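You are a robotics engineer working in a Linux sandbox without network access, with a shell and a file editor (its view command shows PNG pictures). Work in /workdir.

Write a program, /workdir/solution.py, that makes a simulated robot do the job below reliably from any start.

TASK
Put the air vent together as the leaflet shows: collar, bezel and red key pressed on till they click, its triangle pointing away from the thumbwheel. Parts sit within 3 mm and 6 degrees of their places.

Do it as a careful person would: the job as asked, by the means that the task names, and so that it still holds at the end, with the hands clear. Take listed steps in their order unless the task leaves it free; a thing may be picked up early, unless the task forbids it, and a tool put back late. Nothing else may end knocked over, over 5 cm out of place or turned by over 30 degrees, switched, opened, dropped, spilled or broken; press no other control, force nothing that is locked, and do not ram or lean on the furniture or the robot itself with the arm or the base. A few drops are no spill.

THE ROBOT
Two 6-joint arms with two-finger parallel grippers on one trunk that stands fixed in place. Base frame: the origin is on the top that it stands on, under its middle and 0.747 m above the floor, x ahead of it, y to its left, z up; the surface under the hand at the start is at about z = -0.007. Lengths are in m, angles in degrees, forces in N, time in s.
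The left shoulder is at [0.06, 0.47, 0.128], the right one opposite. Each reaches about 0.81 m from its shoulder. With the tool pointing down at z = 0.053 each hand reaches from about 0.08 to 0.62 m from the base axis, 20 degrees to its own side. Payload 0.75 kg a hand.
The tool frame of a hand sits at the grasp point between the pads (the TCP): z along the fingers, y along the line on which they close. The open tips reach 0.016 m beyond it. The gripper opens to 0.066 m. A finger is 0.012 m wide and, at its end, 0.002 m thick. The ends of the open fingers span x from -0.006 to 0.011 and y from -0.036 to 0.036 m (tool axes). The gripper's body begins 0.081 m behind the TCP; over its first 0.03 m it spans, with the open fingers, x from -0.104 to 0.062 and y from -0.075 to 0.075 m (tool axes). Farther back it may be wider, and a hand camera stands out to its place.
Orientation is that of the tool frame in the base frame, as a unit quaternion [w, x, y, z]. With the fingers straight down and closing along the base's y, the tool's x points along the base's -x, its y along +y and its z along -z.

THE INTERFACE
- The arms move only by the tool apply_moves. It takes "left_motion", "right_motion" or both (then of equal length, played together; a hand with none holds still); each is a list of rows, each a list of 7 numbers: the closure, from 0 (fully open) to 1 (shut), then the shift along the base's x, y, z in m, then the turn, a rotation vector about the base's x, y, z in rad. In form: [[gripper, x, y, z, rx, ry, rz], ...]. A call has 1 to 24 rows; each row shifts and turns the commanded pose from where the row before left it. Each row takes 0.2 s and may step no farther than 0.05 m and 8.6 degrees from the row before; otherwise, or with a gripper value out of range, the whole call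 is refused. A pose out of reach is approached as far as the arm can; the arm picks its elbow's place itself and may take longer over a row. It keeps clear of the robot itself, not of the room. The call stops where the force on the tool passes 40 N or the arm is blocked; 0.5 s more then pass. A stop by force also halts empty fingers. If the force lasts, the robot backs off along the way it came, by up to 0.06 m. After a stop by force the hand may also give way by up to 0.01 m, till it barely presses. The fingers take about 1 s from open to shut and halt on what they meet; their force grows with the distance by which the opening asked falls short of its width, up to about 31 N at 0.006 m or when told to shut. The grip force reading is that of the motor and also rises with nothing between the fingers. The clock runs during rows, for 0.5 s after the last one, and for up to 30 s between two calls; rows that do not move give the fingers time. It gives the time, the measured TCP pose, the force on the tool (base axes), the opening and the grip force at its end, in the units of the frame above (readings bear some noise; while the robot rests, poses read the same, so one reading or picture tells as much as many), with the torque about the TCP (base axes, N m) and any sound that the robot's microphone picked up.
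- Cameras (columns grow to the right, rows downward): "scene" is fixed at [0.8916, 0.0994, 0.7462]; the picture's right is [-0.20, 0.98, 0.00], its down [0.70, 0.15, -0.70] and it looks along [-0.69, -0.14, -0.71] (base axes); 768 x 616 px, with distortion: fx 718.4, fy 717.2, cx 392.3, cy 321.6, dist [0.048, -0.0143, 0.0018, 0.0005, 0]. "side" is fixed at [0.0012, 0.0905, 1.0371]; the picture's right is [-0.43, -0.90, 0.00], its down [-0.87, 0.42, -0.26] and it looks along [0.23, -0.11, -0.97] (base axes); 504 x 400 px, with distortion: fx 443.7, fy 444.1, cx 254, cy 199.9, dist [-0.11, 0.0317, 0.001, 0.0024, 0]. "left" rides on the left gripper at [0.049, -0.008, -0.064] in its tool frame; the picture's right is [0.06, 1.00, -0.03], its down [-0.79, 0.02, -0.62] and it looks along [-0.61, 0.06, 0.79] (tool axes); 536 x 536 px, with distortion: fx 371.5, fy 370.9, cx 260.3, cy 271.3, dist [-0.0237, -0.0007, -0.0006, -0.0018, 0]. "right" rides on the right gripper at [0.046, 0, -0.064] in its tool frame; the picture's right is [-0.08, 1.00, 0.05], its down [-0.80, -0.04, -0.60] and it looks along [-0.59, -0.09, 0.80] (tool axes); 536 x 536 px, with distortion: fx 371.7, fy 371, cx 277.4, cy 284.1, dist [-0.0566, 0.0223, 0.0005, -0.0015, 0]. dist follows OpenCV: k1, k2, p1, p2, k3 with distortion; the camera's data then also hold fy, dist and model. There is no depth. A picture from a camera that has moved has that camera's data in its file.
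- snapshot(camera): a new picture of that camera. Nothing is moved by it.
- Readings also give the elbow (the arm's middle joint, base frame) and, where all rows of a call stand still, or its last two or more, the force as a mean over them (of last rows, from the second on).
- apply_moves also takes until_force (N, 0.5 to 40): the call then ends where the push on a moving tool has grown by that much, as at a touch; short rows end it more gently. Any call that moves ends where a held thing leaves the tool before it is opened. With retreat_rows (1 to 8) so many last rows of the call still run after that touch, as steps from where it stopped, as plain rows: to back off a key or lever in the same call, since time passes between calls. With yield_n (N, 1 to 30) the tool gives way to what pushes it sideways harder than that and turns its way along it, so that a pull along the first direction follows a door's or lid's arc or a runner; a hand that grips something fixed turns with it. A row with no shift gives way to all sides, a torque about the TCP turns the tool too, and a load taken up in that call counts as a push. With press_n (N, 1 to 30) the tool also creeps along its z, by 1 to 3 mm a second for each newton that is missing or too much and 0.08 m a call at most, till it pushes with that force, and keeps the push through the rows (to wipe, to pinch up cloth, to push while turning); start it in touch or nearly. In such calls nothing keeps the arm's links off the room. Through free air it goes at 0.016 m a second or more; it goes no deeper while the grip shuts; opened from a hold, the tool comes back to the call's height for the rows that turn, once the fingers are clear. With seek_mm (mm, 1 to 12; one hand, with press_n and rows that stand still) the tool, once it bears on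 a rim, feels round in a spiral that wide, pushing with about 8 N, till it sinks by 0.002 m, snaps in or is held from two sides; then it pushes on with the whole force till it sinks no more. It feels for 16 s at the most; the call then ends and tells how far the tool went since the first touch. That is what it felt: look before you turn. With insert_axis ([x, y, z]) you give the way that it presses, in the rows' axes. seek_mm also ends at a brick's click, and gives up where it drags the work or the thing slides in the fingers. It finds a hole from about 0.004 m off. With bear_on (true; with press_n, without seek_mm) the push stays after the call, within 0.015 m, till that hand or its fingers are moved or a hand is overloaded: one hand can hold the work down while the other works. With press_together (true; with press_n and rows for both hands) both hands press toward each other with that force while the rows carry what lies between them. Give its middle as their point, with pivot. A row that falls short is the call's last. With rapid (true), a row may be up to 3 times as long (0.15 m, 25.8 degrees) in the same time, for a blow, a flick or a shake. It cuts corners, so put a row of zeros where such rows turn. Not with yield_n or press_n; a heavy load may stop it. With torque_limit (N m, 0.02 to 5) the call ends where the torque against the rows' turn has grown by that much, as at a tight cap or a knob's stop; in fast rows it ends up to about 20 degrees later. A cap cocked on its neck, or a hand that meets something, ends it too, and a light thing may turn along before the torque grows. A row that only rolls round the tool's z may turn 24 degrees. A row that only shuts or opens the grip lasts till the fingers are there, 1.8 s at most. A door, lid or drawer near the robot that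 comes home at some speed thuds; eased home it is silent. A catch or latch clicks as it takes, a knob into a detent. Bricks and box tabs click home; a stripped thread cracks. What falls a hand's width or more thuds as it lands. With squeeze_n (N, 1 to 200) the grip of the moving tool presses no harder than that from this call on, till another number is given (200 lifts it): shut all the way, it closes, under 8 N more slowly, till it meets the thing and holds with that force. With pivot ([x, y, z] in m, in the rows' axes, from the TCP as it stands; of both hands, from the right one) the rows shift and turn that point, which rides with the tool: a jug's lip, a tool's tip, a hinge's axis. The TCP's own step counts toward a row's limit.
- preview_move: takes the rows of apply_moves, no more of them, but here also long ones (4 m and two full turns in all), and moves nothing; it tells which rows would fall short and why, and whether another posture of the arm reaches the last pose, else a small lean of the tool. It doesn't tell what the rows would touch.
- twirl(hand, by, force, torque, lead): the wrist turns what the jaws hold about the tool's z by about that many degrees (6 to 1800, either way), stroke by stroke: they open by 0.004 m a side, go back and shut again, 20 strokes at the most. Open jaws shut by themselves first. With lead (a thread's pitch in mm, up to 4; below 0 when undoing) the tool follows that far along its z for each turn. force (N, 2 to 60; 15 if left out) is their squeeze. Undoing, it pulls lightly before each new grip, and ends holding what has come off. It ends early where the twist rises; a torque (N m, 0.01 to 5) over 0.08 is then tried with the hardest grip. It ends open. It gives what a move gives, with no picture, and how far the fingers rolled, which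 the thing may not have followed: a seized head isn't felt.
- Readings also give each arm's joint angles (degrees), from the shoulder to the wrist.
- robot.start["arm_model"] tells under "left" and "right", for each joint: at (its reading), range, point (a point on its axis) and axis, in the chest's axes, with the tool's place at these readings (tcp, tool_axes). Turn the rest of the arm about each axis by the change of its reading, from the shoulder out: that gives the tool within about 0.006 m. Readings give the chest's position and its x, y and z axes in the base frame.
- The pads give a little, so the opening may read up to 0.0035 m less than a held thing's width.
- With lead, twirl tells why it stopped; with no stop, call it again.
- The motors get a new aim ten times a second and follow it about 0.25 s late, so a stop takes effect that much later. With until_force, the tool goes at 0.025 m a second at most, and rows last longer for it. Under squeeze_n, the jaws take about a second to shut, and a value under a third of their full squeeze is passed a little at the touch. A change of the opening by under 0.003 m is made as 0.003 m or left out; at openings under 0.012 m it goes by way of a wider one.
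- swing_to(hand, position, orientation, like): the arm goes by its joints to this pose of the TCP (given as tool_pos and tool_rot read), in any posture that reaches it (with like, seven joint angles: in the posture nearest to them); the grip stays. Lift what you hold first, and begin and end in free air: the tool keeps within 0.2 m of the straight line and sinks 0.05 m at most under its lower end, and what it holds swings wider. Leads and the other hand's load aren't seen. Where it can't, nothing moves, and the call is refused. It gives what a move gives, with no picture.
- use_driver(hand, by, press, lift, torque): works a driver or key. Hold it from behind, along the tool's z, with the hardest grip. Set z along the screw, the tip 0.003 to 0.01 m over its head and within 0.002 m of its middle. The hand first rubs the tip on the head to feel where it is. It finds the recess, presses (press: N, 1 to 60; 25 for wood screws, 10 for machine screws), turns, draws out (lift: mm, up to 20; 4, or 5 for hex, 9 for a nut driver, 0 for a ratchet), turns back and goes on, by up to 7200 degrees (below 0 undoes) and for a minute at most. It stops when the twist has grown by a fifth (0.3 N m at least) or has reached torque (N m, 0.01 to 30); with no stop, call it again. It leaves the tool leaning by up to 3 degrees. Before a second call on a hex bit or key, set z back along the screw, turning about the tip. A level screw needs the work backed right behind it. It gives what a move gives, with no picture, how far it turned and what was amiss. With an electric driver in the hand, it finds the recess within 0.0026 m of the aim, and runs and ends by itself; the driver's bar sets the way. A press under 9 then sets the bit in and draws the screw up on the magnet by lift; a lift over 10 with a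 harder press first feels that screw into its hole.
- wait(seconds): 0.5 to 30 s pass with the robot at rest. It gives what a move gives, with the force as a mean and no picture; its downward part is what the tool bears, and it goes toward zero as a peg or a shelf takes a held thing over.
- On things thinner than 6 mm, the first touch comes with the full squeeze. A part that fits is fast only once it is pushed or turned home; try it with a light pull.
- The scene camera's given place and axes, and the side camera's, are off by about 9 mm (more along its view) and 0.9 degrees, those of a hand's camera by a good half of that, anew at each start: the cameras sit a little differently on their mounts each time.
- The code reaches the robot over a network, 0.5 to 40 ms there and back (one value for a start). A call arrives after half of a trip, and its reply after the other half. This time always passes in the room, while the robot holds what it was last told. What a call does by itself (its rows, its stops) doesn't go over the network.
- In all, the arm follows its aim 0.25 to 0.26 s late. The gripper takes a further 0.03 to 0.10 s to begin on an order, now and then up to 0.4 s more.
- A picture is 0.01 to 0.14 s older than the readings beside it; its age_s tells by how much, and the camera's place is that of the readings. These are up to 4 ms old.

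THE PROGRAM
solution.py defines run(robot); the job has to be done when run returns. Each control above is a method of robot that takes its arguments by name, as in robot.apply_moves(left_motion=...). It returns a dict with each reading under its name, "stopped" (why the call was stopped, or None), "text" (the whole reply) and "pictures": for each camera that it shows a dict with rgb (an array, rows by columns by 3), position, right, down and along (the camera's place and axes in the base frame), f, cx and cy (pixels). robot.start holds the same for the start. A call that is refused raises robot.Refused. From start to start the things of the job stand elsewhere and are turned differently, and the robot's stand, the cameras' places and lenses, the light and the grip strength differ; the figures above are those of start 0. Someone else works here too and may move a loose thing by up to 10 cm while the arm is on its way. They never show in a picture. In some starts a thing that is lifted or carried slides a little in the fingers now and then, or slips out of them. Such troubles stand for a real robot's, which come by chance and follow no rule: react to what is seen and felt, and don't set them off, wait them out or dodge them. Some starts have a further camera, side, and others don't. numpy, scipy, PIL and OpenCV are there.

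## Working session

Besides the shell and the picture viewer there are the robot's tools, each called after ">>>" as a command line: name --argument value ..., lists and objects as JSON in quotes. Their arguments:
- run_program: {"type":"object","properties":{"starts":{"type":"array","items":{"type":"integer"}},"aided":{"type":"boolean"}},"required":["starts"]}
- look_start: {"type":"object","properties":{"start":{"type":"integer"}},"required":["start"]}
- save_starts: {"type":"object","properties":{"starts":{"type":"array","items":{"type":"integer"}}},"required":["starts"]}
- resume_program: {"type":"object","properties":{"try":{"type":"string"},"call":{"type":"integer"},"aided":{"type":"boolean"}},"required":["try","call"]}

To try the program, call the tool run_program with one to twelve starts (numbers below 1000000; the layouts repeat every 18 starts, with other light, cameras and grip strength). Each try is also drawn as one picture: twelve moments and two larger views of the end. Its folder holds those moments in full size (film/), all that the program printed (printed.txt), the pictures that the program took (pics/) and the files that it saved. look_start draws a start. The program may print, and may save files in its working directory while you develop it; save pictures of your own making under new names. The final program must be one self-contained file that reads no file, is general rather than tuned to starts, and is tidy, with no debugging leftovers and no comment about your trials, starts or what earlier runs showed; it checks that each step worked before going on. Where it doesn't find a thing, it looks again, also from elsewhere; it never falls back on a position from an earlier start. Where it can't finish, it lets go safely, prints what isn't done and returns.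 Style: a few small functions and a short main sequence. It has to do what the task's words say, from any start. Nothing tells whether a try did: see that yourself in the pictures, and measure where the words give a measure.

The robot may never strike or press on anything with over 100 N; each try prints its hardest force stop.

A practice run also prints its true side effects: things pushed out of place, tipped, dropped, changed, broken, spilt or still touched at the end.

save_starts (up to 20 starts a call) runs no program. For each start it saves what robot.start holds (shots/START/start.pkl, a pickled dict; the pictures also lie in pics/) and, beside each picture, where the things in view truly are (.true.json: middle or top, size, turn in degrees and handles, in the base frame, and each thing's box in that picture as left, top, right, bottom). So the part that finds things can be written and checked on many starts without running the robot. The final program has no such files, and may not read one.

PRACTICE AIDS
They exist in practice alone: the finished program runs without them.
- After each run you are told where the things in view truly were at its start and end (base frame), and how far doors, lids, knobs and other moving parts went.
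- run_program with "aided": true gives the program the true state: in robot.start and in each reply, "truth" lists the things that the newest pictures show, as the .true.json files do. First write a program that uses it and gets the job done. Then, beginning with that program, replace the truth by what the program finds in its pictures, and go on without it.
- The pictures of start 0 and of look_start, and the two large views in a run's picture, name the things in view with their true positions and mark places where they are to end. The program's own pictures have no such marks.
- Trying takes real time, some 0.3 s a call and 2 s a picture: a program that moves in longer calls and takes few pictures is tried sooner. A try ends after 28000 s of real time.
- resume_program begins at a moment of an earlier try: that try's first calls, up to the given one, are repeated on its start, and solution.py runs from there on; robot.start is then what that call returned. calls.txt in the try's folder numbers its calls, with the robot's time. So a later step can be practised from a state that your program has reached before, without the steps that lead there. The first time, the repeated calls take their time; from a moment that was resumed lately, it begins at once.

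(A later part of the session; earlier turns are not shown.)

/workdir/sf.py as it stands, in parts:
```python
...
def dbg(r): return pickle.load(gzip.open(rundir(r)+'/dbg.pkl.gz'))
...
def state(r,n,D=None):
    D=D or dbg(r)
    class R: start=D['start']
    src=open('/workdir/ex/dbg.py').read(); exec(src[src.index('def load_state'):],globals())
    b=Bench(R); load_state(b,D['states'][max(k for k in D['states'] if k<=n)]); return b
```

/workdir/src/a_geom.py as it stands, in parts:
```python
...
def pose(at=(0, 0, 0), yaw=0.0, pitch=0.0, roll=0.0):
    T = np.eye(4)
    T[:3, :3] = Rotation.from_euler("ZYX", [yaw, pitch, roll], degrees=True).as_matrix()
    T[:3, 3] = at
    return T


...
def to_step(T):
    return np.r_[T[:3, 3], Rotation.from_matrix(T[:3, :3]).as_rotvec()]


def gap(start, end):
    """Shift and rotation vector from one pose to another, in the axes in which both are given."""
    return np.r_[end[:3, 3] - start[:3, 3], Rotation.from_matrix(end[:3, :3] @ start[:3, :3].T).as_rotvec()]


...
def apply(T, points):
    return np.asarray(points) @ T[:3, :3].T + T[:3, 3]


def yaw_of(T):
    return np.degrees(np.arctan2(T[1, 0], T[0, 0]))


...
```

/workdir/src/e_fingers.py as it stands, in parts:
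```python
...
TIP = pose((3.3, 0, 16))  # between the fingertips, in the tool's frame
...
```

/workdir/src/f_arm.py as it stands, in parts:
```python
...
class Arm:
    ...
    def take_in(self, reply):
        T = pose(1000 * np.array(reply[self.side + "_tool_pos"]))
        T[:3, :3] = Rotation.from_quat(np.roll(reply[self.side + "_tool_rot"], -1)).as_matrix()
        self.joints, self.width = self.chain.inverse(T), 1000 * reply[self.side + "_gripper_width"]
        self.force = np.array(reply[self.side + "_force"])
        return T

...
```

>>> run_program --starts '[29,30,35,37,79,139]' --aided true

```text
start 29: the program ran to its end; ended at 625 s after 546 calls; force stops 1, the hardest at 40 N; side effects: none; picture: runs/015_start29/film.png
truly, at the start (base frame, m): short vane middle [0.097, 0.238, 0.017], turned 177.0 degrees; short vane middle [0.095, 0.203, 0.017], turned 177.0 degrees; short vane middle [0.093, 0.169, 0.017], turned 177.0 degrees; short vane middle [0.092, 0.135, 0.017], turned 177.0 degrees; short vane middle [0.09, 0.1, 0.017], turned 177.0 degrees; long slat middle [0.251, -0.233, 0.017], turned 84.0 degrees; tabbed slat middle [0.187, -0.226, 0.02], turned 84.0 degrees; long slat middle [0.155, -0.223, 0.017], turned 84.0 degrees; long slat middle [0.219, -0.23, 0.017], turned 84.0 degrees; thumbwheel middle [0.391, 0.019, 0.012], turned -15.0 degrees; vent collar middle [0.351, 0.382, 0.013], turned -150.0 degrees; vent bezel middle [0.427, -0.25, 0.004], turned -99.0 degrees; hazard key middle [0.386, 0.188, 0.0], turned -146.0 degrees; vent housing middle [0.265, -0.006, 0.021], turned -79.0 degrees; wheel stand middle [0.444, -0.043, 0.009], turned -49.0 degrees; leaflet middle [0.587, 0.055, 0.126],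 turned -79.0 degrees
truly, at the end (base frame, m): short vane middle [0.249, 0.067, 0.034], turned -169.0 degrees; short vane middle [0.254, 0.04, 0.034], turned -169.0 degrees; short vane middle [0.259, 0.012, 0.034], turned -169.0 degrees; short vane middle [0.265, -0.015, 0.034], turned -169.0 degrees; short vane middle [0.27, -0.042, 0.034], turned -169.0 degrees; long slat middle [0.251, -0.233, 0.017], turned 84.0 degrees; tabbed slat middle [0.187, -0.226, 0.02], turned 84.0 degrees; long slat middle [0.155, -0.223, 0.017], turned 84.0 degrees; long slat middle [0.219, -0.23, 0.017], turned 84.0 degrees; thumbwheel middle [0.391, 0.019, 0.012], turned -15.0 degrees; vent collar middle [0.263, -0.002, 0.058], turned -79.0 degrees; vent bezel middle [0.427, -0.25, 0.004], turned -99.0 degrees; hazard key middle [0.386, 0.188, 0.0], turned -146.0 degrees; slat stand middle [0.203, -0.228, 0.009], turned -96.0 degrees; vane stand middle [0.094, 0.172, 0.009], turned -3.0 degrees; detailing brush middle [0.509, 0.513, 0.005], turned -27.0 degrees
vane 55 L:1.1 p2.8 c1.5
vane 103 L:0.0 p2.6 c2.0
vane 164 L:0.0 p2.5 c2.0
vane 215 L:0.0 p2.3 c1.4
vane 266 L:0.0 p1.9 c1.6
the left arm stopped: stopped in row 1 (left hand): the force on the tool passed its limit at 40 N (the readings are from after the stop); the commanded pose is now the measured one; looking again
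neither hand can get at the collar; looking again
collar 316 L:0.6 p5.4 !410
Stopped: the collar was not found. Not done: collar, tabbed slat, slat, slat, slat, thumbwheel, bezel, key.
546 712

start 30: the program ran to its end; ended at 1389 s after 1395 calls; force stops 0; side effects: none; picture: runs/015_start30/film.png
truly, at the start (base frame, m): short vane middle [0.224, 0.294, 0.011], turned -164.0 degrees; short vane middle [0.232, 0.265, 0.011], turned -164.0 degrees; short vane middle [0.24, 0.237, 0.011], turned -164.0 degrees; short vane middle [0.248, 0.208, 0.011], turned -164.0 degrees; short vane middle [0.256, 0.18, 0.011], turned -164.0 degrees; long slat middle [0.247, -0.247, 0.011], turned 123.0 degrees; tabbed slat middle [0.2, -0.277, 0.014], turned 123.0 degrees; long slat middle [0.177, -0.293, 0.011], turned 123.0 degrees; long slat middle [0.224, -0.262, 0.011], turned 123.0 degrees; thumbwheel middle [0.372, 0.082, 0.007], turned 132.0 degrees; vent collar middle [0.396, 0.252, 0.008], turned 113.0 degrees; vent bezel middle [0.415, -0.375, 0.0], turned 170.0 degrees; hazard key middle [0.119, 0.286, -0.003], turned -16.0 degrees; vent housing middle [0.275, -0.028, 0.015], turned -83.0 degrees; vane stand middle [0.24, 0.237, 0.004], turned 16.0 degrees; wheel stand middle [0.422, -0.12, 0.004], turned -31.0 degrees
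truly, at the end (base frame, m): long slat middle [0.281, -0.01, 0.054], turned 97.0 degrees; tabbed slat middle [0.264, -0.013, 0.057], turned 98.0 degrees; long slat middle [0.298, -0.008, 0.054], turned 97.0 degrees; long slat middle [0.248, -0.015, 0.054], turned 97.0 degrees; thumbwheel middle [0.27, -0.096, 0.057], turned 97.0 degrees; vent collar middle [0.275, -0.028, 0.044], turned -83.0 degrees; vent bezel middle [0.275, -0.028, 0.065], turned -83.0 degrees; hazard key middle [0.119, 0.286, -0.003], turned -16.0 degrees; slat stand middle [0.211, -0.27, 0.004], turned -58.0 degrees; vane stand middle [0.239, 0.24, 0.004], turned 16.0 degrees; wheel stand middle [0.422, -0.12, 0.004], turned -31.0 degrees; vent housing middle [0.275, -0.028, 0.015], turned -83.0 degrees
vane 55 L:2.0 p11.6 p2.5 c2.1
vane 151 L:0.6 p2.0 c1.8
vane 207 L:0.0 p1.7 c1.9
vane 274 L:0.0 p1.7 c2.3
vane 337 L:0.0 p4.7 p1.6 c1.4
collar 413 L:1.3 p3.7 c1.8 F13 snap
the tabbed slat did not stay in its place; looking again
tabbed slat 504 R:0.0 p3.8 c8.0 !572 L:0.0 p2.7 c1.2
slat 645 R:0.0 p5.6 p3.0 c1.5
slat 739 R:0.0 p4.5 c1.8
slat 810 R:0.0 p5.0 p4.7 p3.5 c2.9
thumbwheel 969 L:2.0 p0.8 R:0.0 p1.3 c1.9
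bezel 1071 R:0.1 p4.4 c1.6 F10 snap
the left arm stopped: out of reach; looking again
the left arm stopped: out of reach; looking again
the left arm stopped: out of reach; looking again
the left arm stopped: out of reach; looking again
the left arm stopped: out of reach; looking again
the left arm stopped: out of reach; looking again
the left arm stopped: out of reach; looking again
key 1164 L:3.5 !1171 L:3.8 !1200 L:3.6 !1232 L:3.8 !1264 L:3.6 !1297 L:3.8 !1327 L:3.7 !1359
Stopped: the key would not go in. Not done: key.
1395 1552

start 35: the program ran to its end; ended at 1479 s after 1551 calls; force stops 0; side effects: none; picture: runs/015_start35/film.png
truly, at the start (base frame, m): short vane middle [0.248, 0.211, 0.015], turned 165.0 degrees; short vane middle [0.24, 0.181, 0.015], turned 165.0 degrees; short vane middle [0.233, 0.151, 0.015], turned 165.0 degrees; short vane middle [0.225, 0.12, 0.015], turned 165.0 degrees; short vane middle [0.217, 0.09, 0.015], turned 166.0 degrees; long slat middle [0.283, -0.354, 0.015], turned -100.0 degrees; tabbed slat middle [0.225, -0.344, 0.018], turned -100.0 degrees; long slat middle [0.196, -0.338, 0.015], turned 80.0 degrees; long slat middle [0.254, -0.349, 0.015], turned 80.0 degrees; thumbwheel middle [0.109, -0.342, 0.011], turned -151.0 degrees; vent collar middle [0.41, 0.241, 0.012], turned -49.0 degrees; vent bezel middle [0.379, -0.284, 0.003], turned -95.0 degrees; hazard key middle [0.118, -0.139, 0.0], turned -36.0 degrees; detailing brush middle [0.607, 0.368, 0.005], turned -39.0 degrees; cleaner bottle middle [0.607, -0.584, 0.097], turned -105.0 degrees; slat stand middle [0.24, -0.346, 0.008], turned -100.0 degrees
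truly, at the end (base frame, m): short vane middle [0.274, -0.124, 0.031], turned -1.0 degrees; short vane middle [0.275, -0.099, 0.031], turned -1.0 degrees; short vane middle [0.275, -0.073, 0.031], turned -1.0 degrees; short vane middle [0.275, -0.048, 0.031], turned 179.0 degrees; short vane middle [0.276, -0.023, 0.031], turned -1.0 degrees; long slat middle [0.284, -0.073, 0.061], turned 89.0 degrees; tabbed slat middle [0.267, -0.073, 0.064], turned -91.0 degrees; long slat middle [0.302, -0.074, 0.061], turned 89.0 degrees; long slat middle [0.25, -0.073, 0.061], turned -91.0 degrees; thumbwheel middle [0.261, -0.161, 0.064], turned -91.0 degrees; vent collar middle [0.276, -0.09, 0.05], turned -91.0 degrees; vent bezel middle [0.276, -0.09, 0.072], turned -91.0 degrees; hazard key middle [0.296, -0.162, 0.083], turned -90.0 degrees; slat stand middle [0.239, -0.346, 0.008], turned -101.0 degrees; vent housing middle [0.276, -0.09, 0.019], turned -91.0 degrees; vane stand middle [0.233, 0.152, 0.008], turned -14.0 degrees
the vane is not where it was; looking again
vane 55 L:2.0 p1.5 c1.1 R:0.0 !111 R:0.0 p1.9 c0.6
vane 183 L:2.0 p1.4 c1.1 R:0.0 p5.3 p5.2 p3.5 c1.4
vane 346 L:2.0 p1.2 c0.9 R:0.0 p3.1 c0.2
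vane 470 L:1.0 p1.8 c1.7
vane 523 L:0.0 p1.4 c0.7
collar 585 L:1.4 p9.3 p8.6 p10.1 p1.1 L:1.4 p8.8 p3.0 c2.1 F16 snap
tabbed slat 882 R:0.0 p6.8 p3.1 c1.0
slat 993 R:0.0 p2.8 c1.3
slat 1064 R:0.0 p4.3 c1.0
slat 1129 R:0.0 p3.3 c1.5
thumbwheel 1199 R:1.2 p1.7 c1.8
the fingers did not close on the bezel; looking again
bezel 1257 R:0.0 !1274 R:0.0 p6.1 p5.8 p3.6 c2.8 F10 snap
key 1464 R:0.0 p1.5 c1.8 F20 snap
1551 1736

start 37: the program ran to its end; ended at 764 s after 754 calls; force stops 0; side effects: none; picture: runs/015_start37/film.png
truly, at the start (base frame, m): short vane middle [0.035, 0.251, 0.013], turned 170.0 degrees; short vane middle [0.029, 0.219, 0.013], turned 170.0 degrees; short vane middle [0.024, 0.187, 0.013], turned 170.0 degrees; short vane middle [0.018, 0.155, 0.013], turned 170.0 degrees; short vane middle [0.013, 0.123, 0.013], turned 170.0 degrees; long slat middle [0.27, -0.266, 0.013], turned 129.0 degrees; tabbed slat middle [0.222, -0.304, 0.016], turned 129.0 degrees; long slat middle [0.198, -0.323, 0.013], turned 129.0 degrees; long slat middle [0.246, -0.285, 0.013], turned 129.0 degrees; thumbwheel middle [0.06, -0.072, 0.008], turned -3.0 degrees; vent collar middle [0.194, 0.245, 0.009], turned -73.0 degrees; vent bezel middle [0.449, -0.265, 0.0], turned -178.0 degrees; hazard key middle [0.275, 0.025, -0.003], turned -82.0 degrees; wheel stand middle [0.313, -0.073, 0.005], turned -96.0 degrees; leaflet middle [0.478, 0.089, 0.123], turned -76.0 degrees; vent housing middle [0.156, -0.005, 0.017], turned -76.0 degrees
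truly, at the end (base frame, m): short vane middle [0.141, 0.064, 0.029], turned -166.0 degrees; short vane middle [0.145, 0.038, 0.029], turned -166.0 degrees; short vane middle [0.152, 0.013, 0.029], turned -167.0 degrees; short vane middle [0.159, -0.013, 0.029], turned -167.0 degrees; short vane middle [0.165, -0.039, 0.029], turned -167.0 degrees; long slat middle [0.27, -0.266, 0.013], turned 129.0 degrees; tabbed slat middle [0.222, -0.304, 0.016], turned 129.0 degrees; long slat middle [0.198, -0.323, 0.013], turned 129.0 degrees; long slat middle [0.246, -0.285, 0.013], turned 129.0 degrees; thumbwheel middle [0.06, -0.072, 0.008], turned -3.0 degrees; vent collar middle [0.166, -0.005, 0.055], turned -79.0 degrees; vent bezel middle [0.449, -0.265, 0.0], turned -178.0 degrees; hazard key middle [0.275, 0.025, -0.003], turned -82.0 degrees; slat stand middle [0.234, -0.294, 0.005], turned -51.0 degrees; detailing brush middle [0.425, 0.447, 0.001], turned -81.0 degrees; leaflet middle [0.479, 0.089, 0.123], turned -76.0 degrees
vane 51 L:1.8 p3.6 c1.5
vane 102 L:0.0 p4.1 c1.9
vane 163 L:0.0 p1.6 c1.7
vane 220 L:0.0 p1.3 c1.4
vane 276 L:0.0 p1.4 c1.5
the collar is not where it was; looking again
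the collar did not stay in its place; looking again
the collar could not be set down; looking again
collar 334 L:0.0 !337 L:0.0 p9.1 p2.8 c7.2 !462 L:0.0 p10.1 p8.8 p6.3 p6.0 p6.2 !680
Stopped: the collar was not found. Not done: collar, tabbed slat, slat, slat, slat, thumbwheel, bezel, key.
754 949

start 79: the program ran to its end; ended at 1103 s after 1071 calls; force stops 0; side effects: none; picture: runs/015_start79/film.png
truly, at the start (base frame, m): short vane middle [0.252, -0.205, 0.015], turned -167.0 degrees; short vane middle [0.259, -0.235, 0.015], turned -167.0 degrees; short vane middle [0.266, -0.266, 0.015], turned -167.0 degrees; short vane middle [0.273, -0.297, 0.015], turned -167.0 degrees; short vane middle [0.281, -0.327, 0.015], turned -167.0 degrees; long slat middle [0.08, 0.291, 0.015], turned 152.0 degrees; tabbed slat middle [0.052, 0.239, 0.018], turned 152.0 degrees; long slat middle [0.038, 0.213, 0.015], turned 152.0 degrees; long slat middle [0.066, 0.265, 0.015], turned 152.0 degrees; thumbwheel middle [0.153, 0.07, 0.01], turned -124.0 degrees; vent collar middle [0.339, 0.235, 0.011], turned -66.0 degrees; vent bezel middle [0.552, -0.217, 0.003], turned 4.0 degrees; hazard key middle [0.091, 0.025, 0.0], turned -72.0 degrees; wheel stand middle [0.417, 0.033, 0.007], turned -55.0 degrees; vent housing middle [0.241, 0.033, 0.019], turned -79.0 degrees; vane stand middle [0.266, -0.266, 0.007], turned 13.0 degrees
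truly, at the end (base frame, m): short vane middle [0.247, 0.0, 0.031], turned -169.0 degrees; short vane middle [0.242, 0.025, 0.031], turned -169.0 degrees; short vane middle [0.237, 0.05, 0.031], turned 11.0 degrees; short vane middle [0.232, 0.075, 0.031], turned 11.0 degrees; long slat middle [0.211, 0.044, 0.061], turned -79.0 degrees; tabbed slat middle [0.228, 0.048, 0.064], turned -79.0 degrees; long slat middle [0.263, 0.054, 0.061], turned -79.0 degrees; long slat middle [0.246, 0.05, 0.061], turned -79.0 degrees; thumbwheel middle [0.241, -0.04, 0.064], turned 101.0 degrees; vent collar middle [0.241, 0.033, 0.05], turned -79.0 degrees; vent bezel middle [0.245, 0.032, 0.077], turned -79.0 degrees; hazard key middle [0.091, 0.025, 0.0], turned -72.0 degrees; vane stand middle [0.266, -0.266, 0.007], turned 13.0 degrees; slat stand middle [0.06, 0.253, 0.007], turned -29.0 degrees; detailing brush middle [0.452, 0.567, 0.004], turned -86.0 degrees; cleaner bottle middle [0.661, -0.404, 0.099], turned -59.0 degrees
vane 55 R:1.5 p1.7 c1.3
vane 116 R:0.7 p3.5 c1.4
vane 176 R:0.4 p1.6 c2.0
vane 237 R:0.0 p2.8 c1.2
vane 295 R:0.0 p2.8 c1.6
collar 363 L:0.0 p4.2 c1.7 F9 snap
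tabbed slat 453 L:0.0 p2.8 c1.6
slat 510 L:0.2 p2.6 c1.9
slat 566 L:0.2 p2.5 c1.3
slat 625 L:0.0 p2.1 c0.6
thumbwheel 687 R:0.1 p1.6 c1.5
the fingers did not close on the bezel; looking again
the bezel did not stay in its place; looking again
the fingers did not close on the bezel; looking again
the fingers did not close on the bezel; looking again
neither hand can get at the bezel; looking again
neither hand can get at the bezel; looking again
neither hand can get at the bezel; looking again
bezel 756 R:1.2 !774 R:1.2 p5.3 p6.8 p2.5 c10.6 !948 L:0.0 !980 L:0.3 !1009
Stopped: the bezel would not go in. Not done: bezel, key.
1071 1316

start 139: the program ran to its end; ended at 1012 s after 1076 calls; force stops 0; side effects: none; picture: runs/015_start139/film.png
truly, at the start (base frame, m): short vane middle [0.151, 0.236, 0.015], turned 127.0 degrees; short vane middle [0.124, 0.216, 0.015], turned 127.0 degrees; short vane middle [0.097, 0.195, 0.015], turned 127.0 degrees; short vane middle [0.07, 0.175, 0.015], turned 127.0 degrees; short vane middle [0.043, 0.154, 0.015], turned 127.0 degrees; long slat middle [0.187, -0.254, 0.015], turned 96.0 degrees; tabbed slat middle [0.25, -0.248, 0.018], turned 96.0 degrees; long slat middle [0.155, -0.257, 0.015], turned 96.0 degrees; long slat middle [0.218, -0.251, 0.015], turned 96.0 degrees; thumbwheel middle [0.384, 0.111, 0.01], turned 175.0 degrees; vent collar middle [0.386, 0.261, 0.011], turned -12.0 degrees; vent bezel middle [0.49, -0.348, 0.002], turned 158.0 degrees; hazard key middle [0.326, 0.033, -0.001], turned 179.0 degrees; wheel stand middle [0.368, -0.09, 0.01], turned 96.0 degrees; vent housing middle [0.228, -0.004, 0.019], turned -88.0 degrees; leaflet middle [0.554, -0.029, 0.124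], turned -84.0 degrees
truly, at the end (base frame, m): short vane middle [0.229, -0.04, 0.032], turned -178.0 degrees; short vane middle [0.228, -0.013, 0.032], turned 2.0 degrees; short vane middle [0.227, 0.015, 0.032], turned 2.0 degrees; short vane middle [0.226, 0.042, 0.032], turned 2.0 degrees; short vane middle [0.225, 0.07, 0.032], turned 2.0 degrees; long slat middle [0.237, 0.016, 0.064], turned 92.0 degrees; tabbed slat middle [0.218, 0.015, 0.068], turned 92.0 degrees; long slat middle [0.199, 0.014, 0.064], turned 92.0 degrees; long slat middle [0.257, 0.017, 0.064], turned 92.0 degrees; thumbwheel middle [0.384, 0.111, 0.01], turned 175.0 degrees; vent collar middle [0.228, -0.003, 0.052], turned -88.0 degrees; vent bezel middle [0.49, -0.348, 0.002], turned 158.0 degrees; hazard key middle [0.326, 0.033, -0.001], turned 179.0 degrees; slat stand middle [0.203, -0.252, 0.007], turned -85.0 degrees; vane stand middle [0.097, 0.196, 0.007], turned -53.0 degrees; wheel stand middle [0.368, -0.09, 0.01], turned 96.0 degrees
vane 55 L:0.2 p2.4 c2.2
vane 104 L:0.0 p2.2 c1.6
vane 158 L:0.0 p2.2 c2.1
vane 217 L:0.0 p2.2 c2.3
vane 273 L:0.0 p1.7 c0.9
the collar did not stay in its place; looking again
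collar 321 L:0.8 p3.3 c8.1 !387 L:0.0 p5.5 p8.9 p2.9 c3.2 F8 snap
tabbed slat 569 R:0.8 p2.4 c2.7
slat 640 R:0.6 p4.8 p4.7 p4.4 c3.6
slat 800 R:0.6 p5.0 p3.5 c3.7
the slat did not stay in its place; looking again
neither hand can get at the slat; looking again
neither hand can get at the slat; looking again
neither hand can get at the slat; looking again
neither hand can get at the slat; looking again
neither hand can get at the slat; looking again
neither hand can get at the slat; looking again
slat 914 R:0.3 p2.9 c5.3 !976
Stopped: the slat would not go in. Not done: slat, thumbwheel, bezel, key.
1076 1233
```

```bash
cd /workdir && cat > hl.py <<'E'
# hl.py RUN from to [truth filter]: tool tip in housing frame
from sf import *
r=sys.argv[1]; D=dbg(r); a,e=int(sys.argv[2]),int(sys.argv[3]); M={m[0]:m for m in D['moves']}; b=state(r,a,D); H=inv(b.housing.pose)
f=lambda v:' '.join('%5.1f'%x for x in v)
MF={m[0]:m for m in D.get('misfit',[])}; last=None
for n in range(a,e+1):
    if n in M:
        _,name,k,o=M[n]
        for arm in b.arms:
            if arm.side+'_motion' in k:
                arm.take_in(o); T=H@arm.pose@TIP; err=f(gap(H@D['nudges'][n][1]@TIP,T)*[1,1,1,57,57,57]) if n in D['nudges'] else 'rows %d'%len(k[arm.side+'_motion'])
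                print(n,arm.side[0],f(T[:3,3]),'|',err,'| F',' '.join('%.0f'%x for x in H[:3,:3]@arm.force),'w%.1f'%arm.width,o.get('heard',''),(o['stopped'] or '')[:60])
    elif n in D['truth'] and len(sys.argv)>4:
        t=[(np.round(apply(H,1000*np.array(t['centre'])),0).tolist(),round((t['yaw']-yaw_of(b.housing.pose)+90)%180-90),t['tilt']) for t in D['truth'][n] if any(w in t['name'] for w in sys.argv[4:]) and 'stand' not in t['name']]
        if t!=last and t: print(n,'true',*t); last=t
    for x in D['fits']:
        if x['n']==n and x['kind']: print(n,'fit',x['kind'],f(to_step(H@x['fit'][0])*[1,1,1,57,57,57]),'%.2f'%x['fit'][1],'moved',f(gap(H@x['guess'],H@x['fit'][0])*[1,1,1,57,57,57]),'#%d'%[id(y) for y in D['fits']].index(id(x)),'misfit %.1f'%MF[n][3] if n in MF else '')
E
python3 hl.py 015_start29 335 412 collar
```

```text
335 true ([2.0, 5.0, 91.0], 0, 6)
337 fit collar   3.5   2.9  72.3  -5.0   2.0   0.1 0.61 moved  -0.3  -0.2  -0.3   0.0   0.0   0.2 #71 
338 l  12.2 -36.1  92.1 |  -0.8  -0.5  -0.2   0.0  -0.1   0.1 | F 3 0 5 w4.7  
339 l  13.7 -34.8  88.5 |   0.8   0.4   1.9   0.3  -0.4   0.1 | F 3 -0 4 w4.7  
340 l  10.5 -35.6  78.8 |  -2.1  -0.9  -1.9   0.2   0.2   0.2 | F -4 -0 1 w4.7  
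341 l  11.5 -35.9  79.7 |  -1.2  -1.2  -1.1  -0.1   0.5   0.1 | F -23 -4 -5 w4.7  
342 l  13.8 -34.6  78.6 |   1.1   0.1  -2.2   0.2  -0.1  -0.3 | F 26 4 1 w4.7  
343 l  11.3 -35.2  78.9 |  -1.4  -0.5  -1.9  -0.0   0.5  -0.2 | F 3 1 -6 w4.7  
344 l  11.6 -33.5  78.9 |  -1.1   1.1  -1.9   0.3   0.5  -0.0 | F 8 2 -4 w4.7  
345 l  12.1 -33.8  78.9 |  -0.5   0.8  -1.8   0.2   0.3  -0.0 | F 13 3 -3 w4.7  
346 l  12.2 -34.5  79.0 |  -0.5   0.2  -1.8   0.0   0.3  -0.0 | F 5 1 -6 w4.7  
347 l  13.8 -35.2  74.5 |   1.4  -0.6   1.3  -0.2  -0.3   0.1 | F 5 1 -1 w4.7  
348 l  13.5 -35.3  70.5 |   0.9  -0.7   3.1  -0.1  -0.2   0.1 | F 12 1 2 w4.7  
349 l  13.4 -35.1  68.6 |   0.7  -0.4   1.2  -0.1  -0.2   0.2 | F 14 3 3 w4.7  
350 l  13.2 -35.1  68.6 |   0.5  -0.4   1.2  -0.1  -0.2   0.2 | F 9 0 -1 w4.7  
351 l  13.0 -34.2  68.1 |   0.3   0.5   0.8   0.2  -0.0   0.1 | F 1 0 1 w4.7  
352 l  10.5 -38.0  65.7 |   0.7   0.7  -2.0   0.1   0.0   0.3 | F 25 4 0 w4.7  
353 l   8.5 -40.2  65.4 |   1.7   3.0  -2.0   0.3  -0.5  -0.1 | F 25 4 -3 w4.7  
354 l   8.5 -40.3  66.0 |   1.7   3.0  -1.4   0.2  -0.4  -0.1 | F 3 1 -8 w4.7  
355 l   8.3 -40.0  67.4 |   1.6   3.2   0.0   0.2  -0.4   0.0 | F 12 3 -10 w4.7  
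356 l   8.3 -40.0  67.7 |   1.6   3.2   0.3   0.2  -0.4   0.0 | F 18 4 -4 w4.7  
357 l   8.0 -40.3  67.8 |   1.2   2.9   0.5   0.1  -0.2   0.0 | F 12 4 -5 w4.7  
358 l   7.8 -40.4  67.7 |   1.1   2.8   0.4   0.1  -0.2   0.1 | F 22 6 -7 w4.7  
359 l   7.8 -40.5  67.8 |   1.0   2.7   0.5   0.1  -0.2   0.1 | F 22 6 -3 w4.7  
360 l   6.6 -40.9  65.4 |  -0.5   1.3   1.2  -0.2  -0.0   0.1 | F 31 8 -2 w4.7  
361 l   6.4 -42.0  62.9 |   0.1   1.8   2.4  -0.0   0.1   0.3 | F 30 6 -2 w4.7  
362 l   6.0 -42.8  60.8 |   0.5   2.6   4.0   0.3  -0.3   0.4 | F 28 7 1 w4.7  
363 l   6.1 -42.9  59.8 |   0.5   2.5   3.0   0.2  -0.6   0.4 | F 23 7 10 w4.7  
364 l   6.5 -42.9  59.6 |   0.9   2.5   2.8   0.2  -0.4   0.4 | F -7 3 -2 w4.7  
365 l   6.4 -42.8  59.6 |   0.8   2.5   2.8   0.2  -0.4   0.4 | F 5 4 0 w4.7  
366 l   6.4 -42.8  59.6 |   0.8   2.5   2.8   0.2  -0.4   0.4 | F 9 4 1 w4.7  
367 l   6.3 -43.1  59.5 |   0.7   2.3   2.7   0.1  -0.3   0.1 | F -2 5 1 w4.7  
368 l   6.3 -43.1  59.2 |   0.7   2.3   2.4   0.1  -0.3   0.1 | F 29 8 8 w4.7  
369 l   6.6 -43.1  58.8 |  -1.1  -0.9   2.0   0.0  -0.2   0.1 | F -6 2 3 w4.7  
370 l   6.6 -43.1  58.7 |  -1.1  -0.9   1.9   0.0  -0.2   0.1 | F -6 4 3 w4.7  
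371 l   6.6 -43.0  58.3 |  -1.1  -0.8   1.5   0.0  -0.0   0.1 | F -7 3 5 w4.7  
372 l   7.0 -42.7  57.4 |  -0.7  -0.5   0.6   0.1   0.1  -0.1 | F -9 2 3 w4.7  
373 l   7.0 -42.7  57.4 |  -0.7  -0.5   0.6   0.1   0.1  -0.1 | F -8 3 1 w4.7  
374 l   7.0 -42.7  57.5 |  -0.7  -0.5   0.7   0.1   0.1  -0.1 | F -11 3 0 w4.7  
375 l   7.0 -42.7  57.5 |  -0.7  -0.6   0.7   0.4   0.3  -0.1 | F 6 4 4 w4.7  
376 l   7.0 -42.7  57.5 | rows 1 | F 11 2 3 w4.7  
377 true ([-4.0, -2.0, 54.0], 0, 2)
379 fit collar  -0.5  -1.1  35.3   0.7  -1.3  -0.2 0.64 moved   1.3   0.3   0.1   0.3  -1.6  -0.0 #74 misfit 5.4
380 l   7.1 -42.7  58.6 |   0.1  -0.1  -3.9  -0.1   0.1  -0.0 | F 4 2 -9 w4.7  
381 l   6.9 -43.2  61.4 |  -0.1  -0.5  -6.2  -0.1   0.3   0.1 | F 11 3 -10 w4.7  
382 l   2.7 -47.3  66.9 |  -4.3  -4.6  -5.6  -0.3   1.4  -0.5 | F 2 -0 -9 w4.7  
383 l   4.6 -47.3  75.0 |  -2.4  -4.7  -2.5  -0.3   0.9  -0.4 | F 0 -0 -7 w4.7  
384 l   7.7 -45.3  77.8 |   0.8  -2.7   0.3   0.0  -0.1  -0.4 | F 22 2 -1 w4.7  
385 l   9.9 -34.4 100.8 | rows 6 | F 4 0 3 w4.7  
386 true ([-1.0, 6.0, 94.0], 1, 6)
388 fit collar   0.8   4.6  75.1  -5.2   1.9   0.6 0.61 moved   0.1  -0.1   0.1  -0.4   0.2   0.1 #77 
389 l   9.1 -35.1  95.2 |  -1.2  -0.6  -0.5  -0.1   0.1   0.2 | F 8 0 3 w4.7  
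390 l  10.9 -34.7  91.3 |   0.1  -0.1   0.7  -0.3  -0.0   0.0 | F -23 -4 -5 w4.7  
391 l  10.2 -34.9  83.7 |  -1.1  -0.2  -1.8   0.0   0.1   0.0 | F -3 -0 1 w4.7  
392 l  11.7 -34.8  82.4 |   0.0   0.1   2.0   0.1   0.1  -0.0 | F -23 -4 -5 w4.7  
393 l  11.7 -34.8  82.4 |   0.0   0.1   2.0   0.1   0.1  -0.0 | F -1 -0 -0 w4.7  
394 l  11.7 -34.8  82.4 |   0.0   0.1   2.0   0.1   0.1  -0.0 | F -1 0 -1 w4.7  
395 l  11.8 -34.8  82.4 |   0.1   0.1   2.0   0.1   0.1  -0.0 | F 4 1 3 w4.7  
396 l  12.4 -34.9  78.4 |   0.7   0.0  -2.0   0.1  -0.1   0.1 | F 22 3 2 w4.7  
397 l  12.0 -35.2  78.5 |   0.3  -0.3  -1.9   0.0  -0.0   0.0 | F -4 -1 -5 w4.7  
398 l  11.2 -35.3  79.3 |  -0.6  -0.4  -1.1  -0.0   0.2   0.0 | F -13 -3 -7 w4.7  
399 l  11.0 -34.9  73.4 |  -0.4   0.2  -1.8   0.2   0.1   0.2 | F 18 3 2 w4.7  
400 l  11.5 -34.7  71.6 |   0.0   0.3   0.4   0.2   0.0   0.2 | F 14 2 2 w4.7  
401 l  12.2 -34.7  67.5 |   0.5   0.2   0.5   0.3  -0.3  -0.1 | F 14 2 2 w4.7  
402 l  10.1 -37.4  65.7 |   1.1   1.6  -1.6  -0.1   0.3   0.2 | F 25 4 0 w4.7  
403 l   8.1 -39.6  65.0 |   2.3   3.9  -2.0   0.2  -0.4   0.1 | F 32 5 -2 w4.7  
404 l   7.8 -39.7  66.0 |   2.0   3.8  -1.0   0.2  -0.6   0.1 | F 31 6 -4 w4.7  
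405 l   7.8 -40.1  66.1 |   2.0   3.4  -0.9  -0.0  -0.7   0.1 | F 24 5 -3 w4.7  
406 l   7.7 -40.1  66.2 |   1.9   3.4  -0.8  -0.2  -0.7   0.1 | F 15 5 -7 w4.7  
407 l   7.5 -40.2  65.6 |   1.7   3.3  -1.4  -0.2  -0.7   0.1 | F 36 8 -2 w4.7  
408 l   7.2 -40.3  68.3 |   1.4   3.2   1.3  -0.0  -0.5   0.1 | F 9 4 -9 w4.7  
409 l   6.2 -40.5  66.4 |   0.4   3.0  -0.6  -0.1  -0.2   0.2 | F 39 9 -0 w4.7  
410 l   4.6 -39.4  67.9 | rows 1 | F -20 -3 -4 w4.7  stopped in row 1 (left hand): the force on the tool passed i
411 l   4.3 -42.6  70.5 | rows 1 | F 1 1 -3 w4.7  
412 l   5.3 -45.0  70.5 | rows 2 | F 2 -0 -3 w13.7  
```

```bash
cd /workdir && python3 hl.py 015_start35 600 650 collar | cut -c1-130
```

```text
600 l -301.9 109.7  14.9 | rows 2 | F 1 2 0 w3.9  
601 l -301.1 110.7  19.1 |   0.8   1.0  -0.6  -0.1   0.1   0.2 | F 0 1 -9 w3.9  
602 l -303.0 110.9  23.4 |  -1.1   1.2  -1.1   0.3   0.4  -0.2 | F 3 4 -8 w3.9  
603 l -301.6 110.0  29.8 |   0.3   0.2   0.4   0.1  -0.0  -0.2 | F -0 0 -9 w3.9  
604 l -301.4 109.3  34.3 |   0.5  -0.4   0.2  -0.0  -0.2  -0.2 | F -0 1 -9 w3.9  
605 l  12.0 -31.9  83.6 | rows 24 | F -8 -3 -0 w3.9  
606 l  11.7 -31.9  82.7 | rows 1 | F -10 -5 -0 w3.9  
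607 r 154.8 -81.4 180.2 | rows 9 | F -6 4 5 w66.0  
608 true ([6.0, 7.0, 76.0], 0, 6)
610 fit collar   3.0   3.3  57.2  -5.2   2.7   0.4 0.60 moved   0.5  -0.4  -0.8  -0.2  -0.1   0.1 #114 
611 l  12.0 -31.4  81.2 |   0.7   0.3   2.0   0.0  -0.2   0.1 | F 5 3 2 w3.9  
612 l  11.6 -31.7  76.8 |   0.6  -0.3   1.0  -0.1  -0.1   0.2 | F 7 2 3 w3.9  
613 l   9.9 -30.6  75.4 |  -1.1   0.8  -0.4   0.4   0.3  -0.0 | F -4 -3 -2 w3.9  
614 l  11.0 -30.9  76.5 |  -0.0   0.5   0.7   0.1   0.0   0.0 | F 0 1 0 w3.9  
615 l  11.1 -30.9  70.3 |   0.2   0.2  -1.9  -0.1   0.1   0.3 | F 1 -0 4 w3.9  
616 l  10.0 -31.6  67.0 |  -0.9  -0.3  -0.8  -0.0   0.3  -0.1 | F 4 0 1 w3.9  
617 l  10.0 -31.7  62.0 |  -1.0  -0.2  -1.5   0.2   0.1  -0.2 | F 3 2 3 w3.9  
618 l  11.0 -31.3  64.1 |  -0.0   0.2   0.6   0.0  -0.2   0.1 | F -10 -4 -5 w3.9  
619 l   7.8 -33.1  61.9 |  -0.5   2.2  -1.9   0.1   0.2   0.3 | F 20 9 -1 w3.9  
620 l   6.5 -34.5  61.9 |   0.9   4.8  -1.6   0.4  -0.3  -0.0 | F 25 11 -3 w3.9  
621 l   6.4 -34.8  62.8 |   0.8   4.5  -0.7   0.5  -0.5   0.1 | F 25 11 -4 w3.9  
622 l   6.0 -35.0  64.6 |   0.4   4.3   1.1  -0.3  -0.6  -0.1 | F 2 1 -6 w3.9  
623 l   6.0 -35.4  64.8 |   0.4   3.9   1.3   0.3  -0.3  -0.0 | F 11 6 -2 w4.1  
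624 l   6.0 -35.5  64.7 |   0.4   3.8   1.2   0.3  -0.3   0.1 | F 5 4 -6 w4.1  
625 l   5.9 -35.5  64.7 |   0.3   3.8   1.2   0.1  -0.2   0.1 | F 15 7 -1 w4.1  
626 l   5.9 -35.5  64.5 |   0.3   3.8   1.0   0.1  -0.2   0.1 | F 17 12 -2 w4.1  
627 l   4.4 -35.9  61.8 |  -1.0   1.5   0.9   0.0   0.1  -0.1 | F 22 13 -1 w4.1  
628 l   0.7 -36.6  60.9 |  -4.2   2.9   3.5  -0.3   0.3   0.6 | F 16 11 3 w4.1  
629 l   2.2 -37.4  60.6 |  -2.2   4.0   6.8   0.1  -0.3   0.4 | F 13 9 5 w4.1  
630 l   4.1 -37.3  60.4 |  -0.3   4.1   6.6   0.2  -0.5   0.5 | F -13 -0 8 w3.9  
631 l   4.9 -37.3  60.4 |   0.5   4.1   6.6   0.2  -0.5   0.5 | F -6 2 11 w3.9  
632 l   5.2 -37.3  60.3 |   0.8   4.1   6.5   0.2  -0.9   0.4 | F 7 8 16 w3.9  
633 l   5.7 -37.5  60.7 |  -0.1   0.4   3.6  -0.2  -0.1   0.3 | F -13 -2 3 w3.9  
634 l   8.5 -37.0  60.2 |   2.1   1.5   6.4  -0.0  -1.0   0.5 | F -12 -1 7 w3.9  
635 l   8.6 -37.0  59.9 |   2.3   1.4   6.1   0.1  -0.7   0.2 | F -3 1 9 w3.9  
636 l   8.6 -37.0  59.8 |   2.3   1.5   6.0   0.1  -0.7   0.2 | F -1 3 14 w3.9  
637 l   8.5 -36.8  60.3 | rows 1 | F -12 -3 -1 w3.9  
638 true ([3.0, 2.0, 57.0], 0, 1)
640 fit collar   1.4   0.9  38.6   0.4  -0.1   0.2 0.69 moved   0.2   0.2   0.7   0.2   0.6  -0.1 #117 misfit 9.3
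641 l   8.6 -37.4  63.6 |   0.1  -0.6  -1.7  -0.1   0.3   0.0 | F -3 0 -6 w3.9  
642 l   7.7 -37.6  64.2 |  -0.8  -0.8  -6.1   0.1   0.7  -0.3 | F 2 2 -8 w3.9  
643 l   8.7 -39.4  71.0 |   0.2  -2.5  -4.3  -0.4   0.4  -0.1 | F 3 2 -8 w3.9  
644 l   8.9 -39.9  77.4 |   0.3  -3.0  -2.9  -0.3   0.5   0.1 | F 3 2 -8 w3.9  
645 l   8.7 -39.4  78.2 |   0.2  -2.5  -2.1  -0.0   0.1   0.0 | F 19 7 -2 w3.9  
646 l  10.6 -34.5  85.6 | rows 7 | F 2 1 4 w3.9  
647 true ([5.0, 4.0, 79.0], 0, 6)
649 fit collar   2.7   0.9  60.7  -5.2   2.5   0.4 0.63 moved   0.1  -0.1   0.1  -0.1   0.2   0.2 #120 
650 l  10.8 -34.7  79.6 |   0.3  -1.6  -0.8  -0.1   0.1   0.1 | F 2 1 4 w3.9  
```

```bash
cd /workdir && python3 hl.py 015_start139 370 392 collar | cut -c1-130;  python3 hl.py 015_start30 556 574 tabbed| cut -c1-130; python3 hl.py 015_start79 935 950 bezel| cut -c1-130
```

```text
370 l   7.3 -42.3  57.8 |  -1.5  -0.6  -0.3  -0.0   0.4   0.1 | F -6 2 4 w4.6  
371 l   7.5 -42.1  57.7 |  -1.3  -0.4  -0.4   0.1   0.4   0.1 | F 7 6 3 w4.6  
372 l   7.6 -41.8  57.7 |  -1.2  -0.1  -0.4  -0.3   0.2   0.0 | F 4 5 2 w4.6  
373 l   7.7 -41.8  57.5 |  -1.1  -0.1  -0.6  -0.3   0.2   0.0 | F 7 5 4 w4.6  
374 l   7.8 -41.7  57.5 |  -1.0  -0.0  -0.6  -0.3   0.2   0.0 | F 5 5 4 w4.6  
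375 l   7.9 -41.7  57.5 |  -0.9  -0.0  -0.6  -0.3   0.2   0.0 | F -0 3 3 w4.6  
376 l   8.1 -41.9  57.0 | rows 1 | F 8 4 2 w4.6  
377 true ([-3.0, -2.0, 54.0], 0, 1)
379 fit collar  -1.0  -1.0  33.7   0.3  -0.8   0.0 0.64 moved   0.8   0.3   1.1   0.5  -0.9   0.1 #74 misfit 3.3
380 l   8.5 -46.1  57.1 | rows 2 | F 2 1 0 w13.9  
381 l   7.5 -46.0  59.0 |  -1.0   0.1  -3.1  -0.1   0.4   0.0 | F -1 2 -8 w14.1  
382 l   7.4 -46.2  62.2 |  -1.1  -0.1  -4.9  -0.2   0.8   0.1 | F -0 2 -8 w14.1  
383 l   8.0 -46.2  68.9 |  -0.5  -0.1  -3.2  -0.1   0.4   0.3 | F 8 3 -5 w13.9  
384 l   7.6 -46.9  74.0 |  -0.9  -0.7  -3.1  -0.1   0.4   0.1 | F 3 2 -8 w13.9  
385 true ([-3.0, -3.0, 61.0], 0, 2)
386 true ([-3.0, -3.0, 61.0], 0, 1)
387 fit collar  -2.3  -2.7  37.5  -1.4   0.5   0.1 0.81 moved  -2.3  -2.7   5.4  -1.4   0.5   0.1 #77 misfit 8.1
388 l   8.5 -48.4  73.5 | rows 1 | F 11 2 2 w13.7  
389 l   8.2 -51.7  73.6 | rows 2 | F -0 -0 -1 w22.6  
390 l   7.8 -55.7  76.7 |  -0.4  -4.0  -2.0  -0.2   0.4  -0.5 | F 2 2 -7 w22.6  
391 l   8.1 -54.3  82.6 |  -0.0  -2.6  -1.0   0.1  -0.1  -0.2 | F 1 -0 -7 w22.6  
392 l   8.8 -54.2  88.4 |   0.6  -2.5  -0.2   0.1   0.0  -0.1 | F 2 -1 -7 w22.6  
556 r -17.2  -7.7  66.3 |   0.2   0.6   1.7   0.2   0.2  -0.1 | F -2 4 6 w6.3  
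557 r -17.3  -7.8  66.3 |   0.1   0.4   1.7   0.0   0.2  -0.1 | F -3 4 5 w6.3  
558 r -17.3  -7.8  66.2 |   0.1   0.4   1.6   0.0   0.2  -0.1 | F 3 0 6 w6.3  
559 r -17.3  -7.8  66.2 |   0.1   0.4   1.6   0.0   0.2  -0.1 | F 1 2 7 w6.3  
560 r -17.2  -7.8  66.0 |   0.2   0.4   1.4   0.0   0.2  -0.1 | F -4 6 10 w6.3  
561 r -17.0  -7.7  65.9 | rows 1 | F 0 1 2 w6.3  
562 true ([-19.0, -8.0, 60.0], 0, 1)
564 fit tabbed slat -17.1  -7.8  60.5   0.0   0.9  -0.1 0.83 moved   0.1  -0.0   0.0  -0.0   0.8  -0.0 #96 misfit 3.8
565 r -19.5 -12.3  66.2 | rows 2 | F -3 1 1 w15.3  
566 r -22.2 -16.2  68.9 |  -2.7  -4.0  -2.3  -0.2   0.0   0.3 | F 0 1 -7 w15.3  
567 r -21.2 -15.6  75.2 |  -1.7  -3.3  -1.0  -0.0  -0.0   0.2 | F -1 0 -7 w15.3  
568 r -20.0 -13.3  80.2 |  -0.5  -1.0  -1.0  -0.2   0.0   0.4 | F -2 -0 -7 w15.3  
569 r -21.1 -12.6  87.4 |  -1.5  -0.4   1.2  -0.3  -0.1  -0.1 | F 0 -1 -7 w15.3  
570 true ([-19.0, -8.0, 58.0], 0, 45)
572 fit tabbed slat -14.8 -12.8  54.3   2.8  -0.3   1.7 0.68 moved   0.8  -4.5  -3.9   2.8  -0.3   1.7 #99 misfit 8.0
573 l -177.9 -49.3 212.1 | rows 1 | F -3 -0 1 w66.0  
574 l -177.6 -49.6 211.4 | rows 2 | F -6 0 1 w66.0  
935 r  15.0 -38.8  70.2 |   2.0   3.0   0.7  -0.1  -0.1  -0.2 | F -2 7 6 w3.7  
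936 r  15.0 -38.8  70.2 |   2.0   3.0   0.7  -0.1  -0.1  -0.2 | F -2 6 6 w3.7  
937 r  15.0 -38.7  69.9 | rows 1 | F -7 6 6 w3.7  
938 true ([0.0, 1.0, 71.0], -1, 0)
940 fit bezel  -0.0  -0.7  61.4  -0.1  -0.3  -0.5 0.75 moved   0.7   0.1  -0.3   0.1  -0.1  -0.1 #147 misfit 2.5
941 r  11.9 -42.9  68.9 | rows 2 | F -7 4 0 w12.9  
942 r  12.1 -42.9  70.0 |   0.1  -0.0  -3.9  -0.0  -0.2   0.0 | F -4 4 -7 w13.0  
943 r  12.3 -42.7  75.9 |   0.4   0.2  -3.0   0.1  -0.2   0.0 | F -3 4 -7 w13.0  
944 r  11.6 -43.2  81.0 |  -0.3  -0.3  -2.9   0.0   0.0   0.2 | F -2 2 -9 w13.0  
945 r  11.3 -42.9  86.6 |  -0.6  -0.0  -2.3  -0.1  -0.1   0.3 | F -3 4 -6 w13.0  
946 true ([1.0, 1.0, 83.0], -1, 8)
948 fit bezel   1.6   0.8  67.2   0.5   1.7  -0.3 0.57 moved   1.6   0.8   7.4   0.5   1.7  -0.3 #150 misfit 10.6
949 l -165.0 -27.0 208.8 | rows 1 | F -5 -2 -2 w65.5  
950 l -164.9 -27.1 208.8 | rows 2 | F -4 -1 -1 w65.5  
```

```bash
cd /workdir && cat > t.py <<'E'
from sf import *
R=collections.defaultdict(list)
for d in sorted(glob.glob('runs/01[125]*')):
    r=os.path.basename(d); D=dbg(r); A={}
    for n in sorted(D['truth']):
        for t in D['truth'][n]: A.setdefault(t['name'],t)
    sc=(A['vent collar']['size'][0]+A['vent housing']['size'][0]+A['long slat']['size'][0])*1000/(185.6+180+144)
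    tz=np.mean([A['vent collar']['foot_top_z'][0]*1000,A['vent collar']['foot_top_z'][1]*1000-35.7*sc,A['vent collar']['centre'][2]*1000-17.85*sc,A['hazard key']['centre'][2]*1000-6.45*sc,A['hazard key']['foot_top_z'][1]*1000-12.9*sc,A['thumbwheel']['centre'][2]*1000-17*sc])
    snaps=[m[0] for m in D['moves'] if m[3].get('heard')=='snap']
    E={}
    for n in sorted(D['truth']):
        for t in D['truth'][n]:
            if t['tilt']==0 or 'wheel' in t['name']:
                z=(np.array([t['foot_top_z'][0],t['centre'][2],t['foot_top_z'][1]])*1000-tz)/sc-8
                lim={'short vane':(25,34),'long slat':(55,64),'vent collar':(45,52),'vent bezel':(68,75),'thumbwheel':(60,67),'hazard key':(78,86),'vent housing':(0,99)}.get(t['name'],(0,0))
                if lim[0]<z[1]<lim[1]: E[t['name'],min(sum(s<n for s in snaps),3)]=z
    for k,z in E.items(): R[k].append(z)
    for k in ('vent housing','vent collar','vent bezel','hazard key','short vane','long slat','thumbwheel'): R[k,'size'].append(np.array(A[k]['size'])*1000/sc)
for k in sorted(R,key=str): print(k,len(R[k]),np.mean(R[k],0),np.std(R[k],0))
E
python3 t.py
```

```text
('hazard key', 'size') 18 [23.65 20.58 12.97] [0.24 0.25 0.2 ]
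('hazard key', 2) 3 [77.15 83.17 90.19] [0.49 0.52 0.56]
('hazard key', 3) 2 [76.46 82.51 89.06] [0.   0.07 0.37]
('long slat', 'size') 18 [144.06   5.02  28.1 ] [0.25 0.23 0.3 ]
('long slat', 0) 3 [47.1  61.52 75.3 ] [0.52 0.5  0.72]
('long slat', 1) 9 [46.38 60.35 74.33] [0.32 0.32 0.24]
('long slat', 2) 4 [46.25 60.29 74.33] [0.39 0.29 0.24]
('long slat', 3) 2 [46.72 60.33 74.44] [0.18 0.18 0.02]
('short vane', 'size') 18 [80.18  5.02 28.1 ] [0.25 0.23 0.3 ]
('short vane', 0) 18 [15.52 29.44 43.35] [0.28 0.4  0.29]
('short vane', 1) 10 [15.44 29.52 43.4 ] [0.29 0.34 0.33]
('short vane', 2) 4 [15.63 29.67 43.96] [0.49 0.62 0.53]
('short vane', 3) 2 [15.47 29.58 43.7 ] [0.16 0.01 0.15]
('thumbwheel', 'size') 18 [32.11 33.88 33.88] [0.31 0.34 0.34]
('thumbwheel', 0) 2 [43.66 64.16 84.65] [3.98 0.44 3.1 ]
('thumbwheel', 1) 8 [44.69 63.46 82.36] [2.84 0.19 3.19]
('thumbwheel', 2) 4 [46.25 63.61 80.72] [0.39 0.4  0.48]
('thumbwheel', 3) 2 [46.21 63.35 80.49] [0.33 0.14 0.04]
('vent bezel', 'size') 18 [185.69  87.47  19.04] [0.14 0.13 0.29]
('vent bezel', 0) 2 [64.16 73.67 83.19] [0.44 0.35 0.25]
('vent bezel', 1) 7 [62.84 72.34 82.12] [0.61 0.79 1.01]
('vent bezel', 2) 4 [62.34 71.79 81.47] [0.23 0.46 0.74]
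('vent bezel', 3) 2 [62.34 71.42 81.5 ] [0.15 0.06 0.05]
('vent collar', 'size') 18 [185.69  87.47  35.89] [0.14 0.13 0.32]
('vent collar', 0) 15 [31.3  49.3  67.21] [0.62 0.57 0.72]
('vent collar', 1) 10 [30.94 49.08 66.89] [0.3  0.32 0.49]
('vent collar', 2) 4 [30.93 49.07 66.93] [0.38 0.3  0.47]
('vent collar', 3) 2 [31.09 49.24 67.38] [0.49 0.3  0.1 ]
('vent housing', 'size') 18 [179.85  82.13  35.89] [0.31 0.28 0.32]
('vent housing', 0) 18 [-0.11 17.75 35.84] [0.36 0.29 0.31]
('vent housing', 1) 10 [-0.06 17.67 35.91] [0.38 0.18 0.31]
('vent housing', 2) 4 [-0.21 17.91 36.05] [0.25 0.46 0.34]
('vent housing', 3) 2 [-0.16 17.98 36.13] [0.17 0.64 0.44]
```

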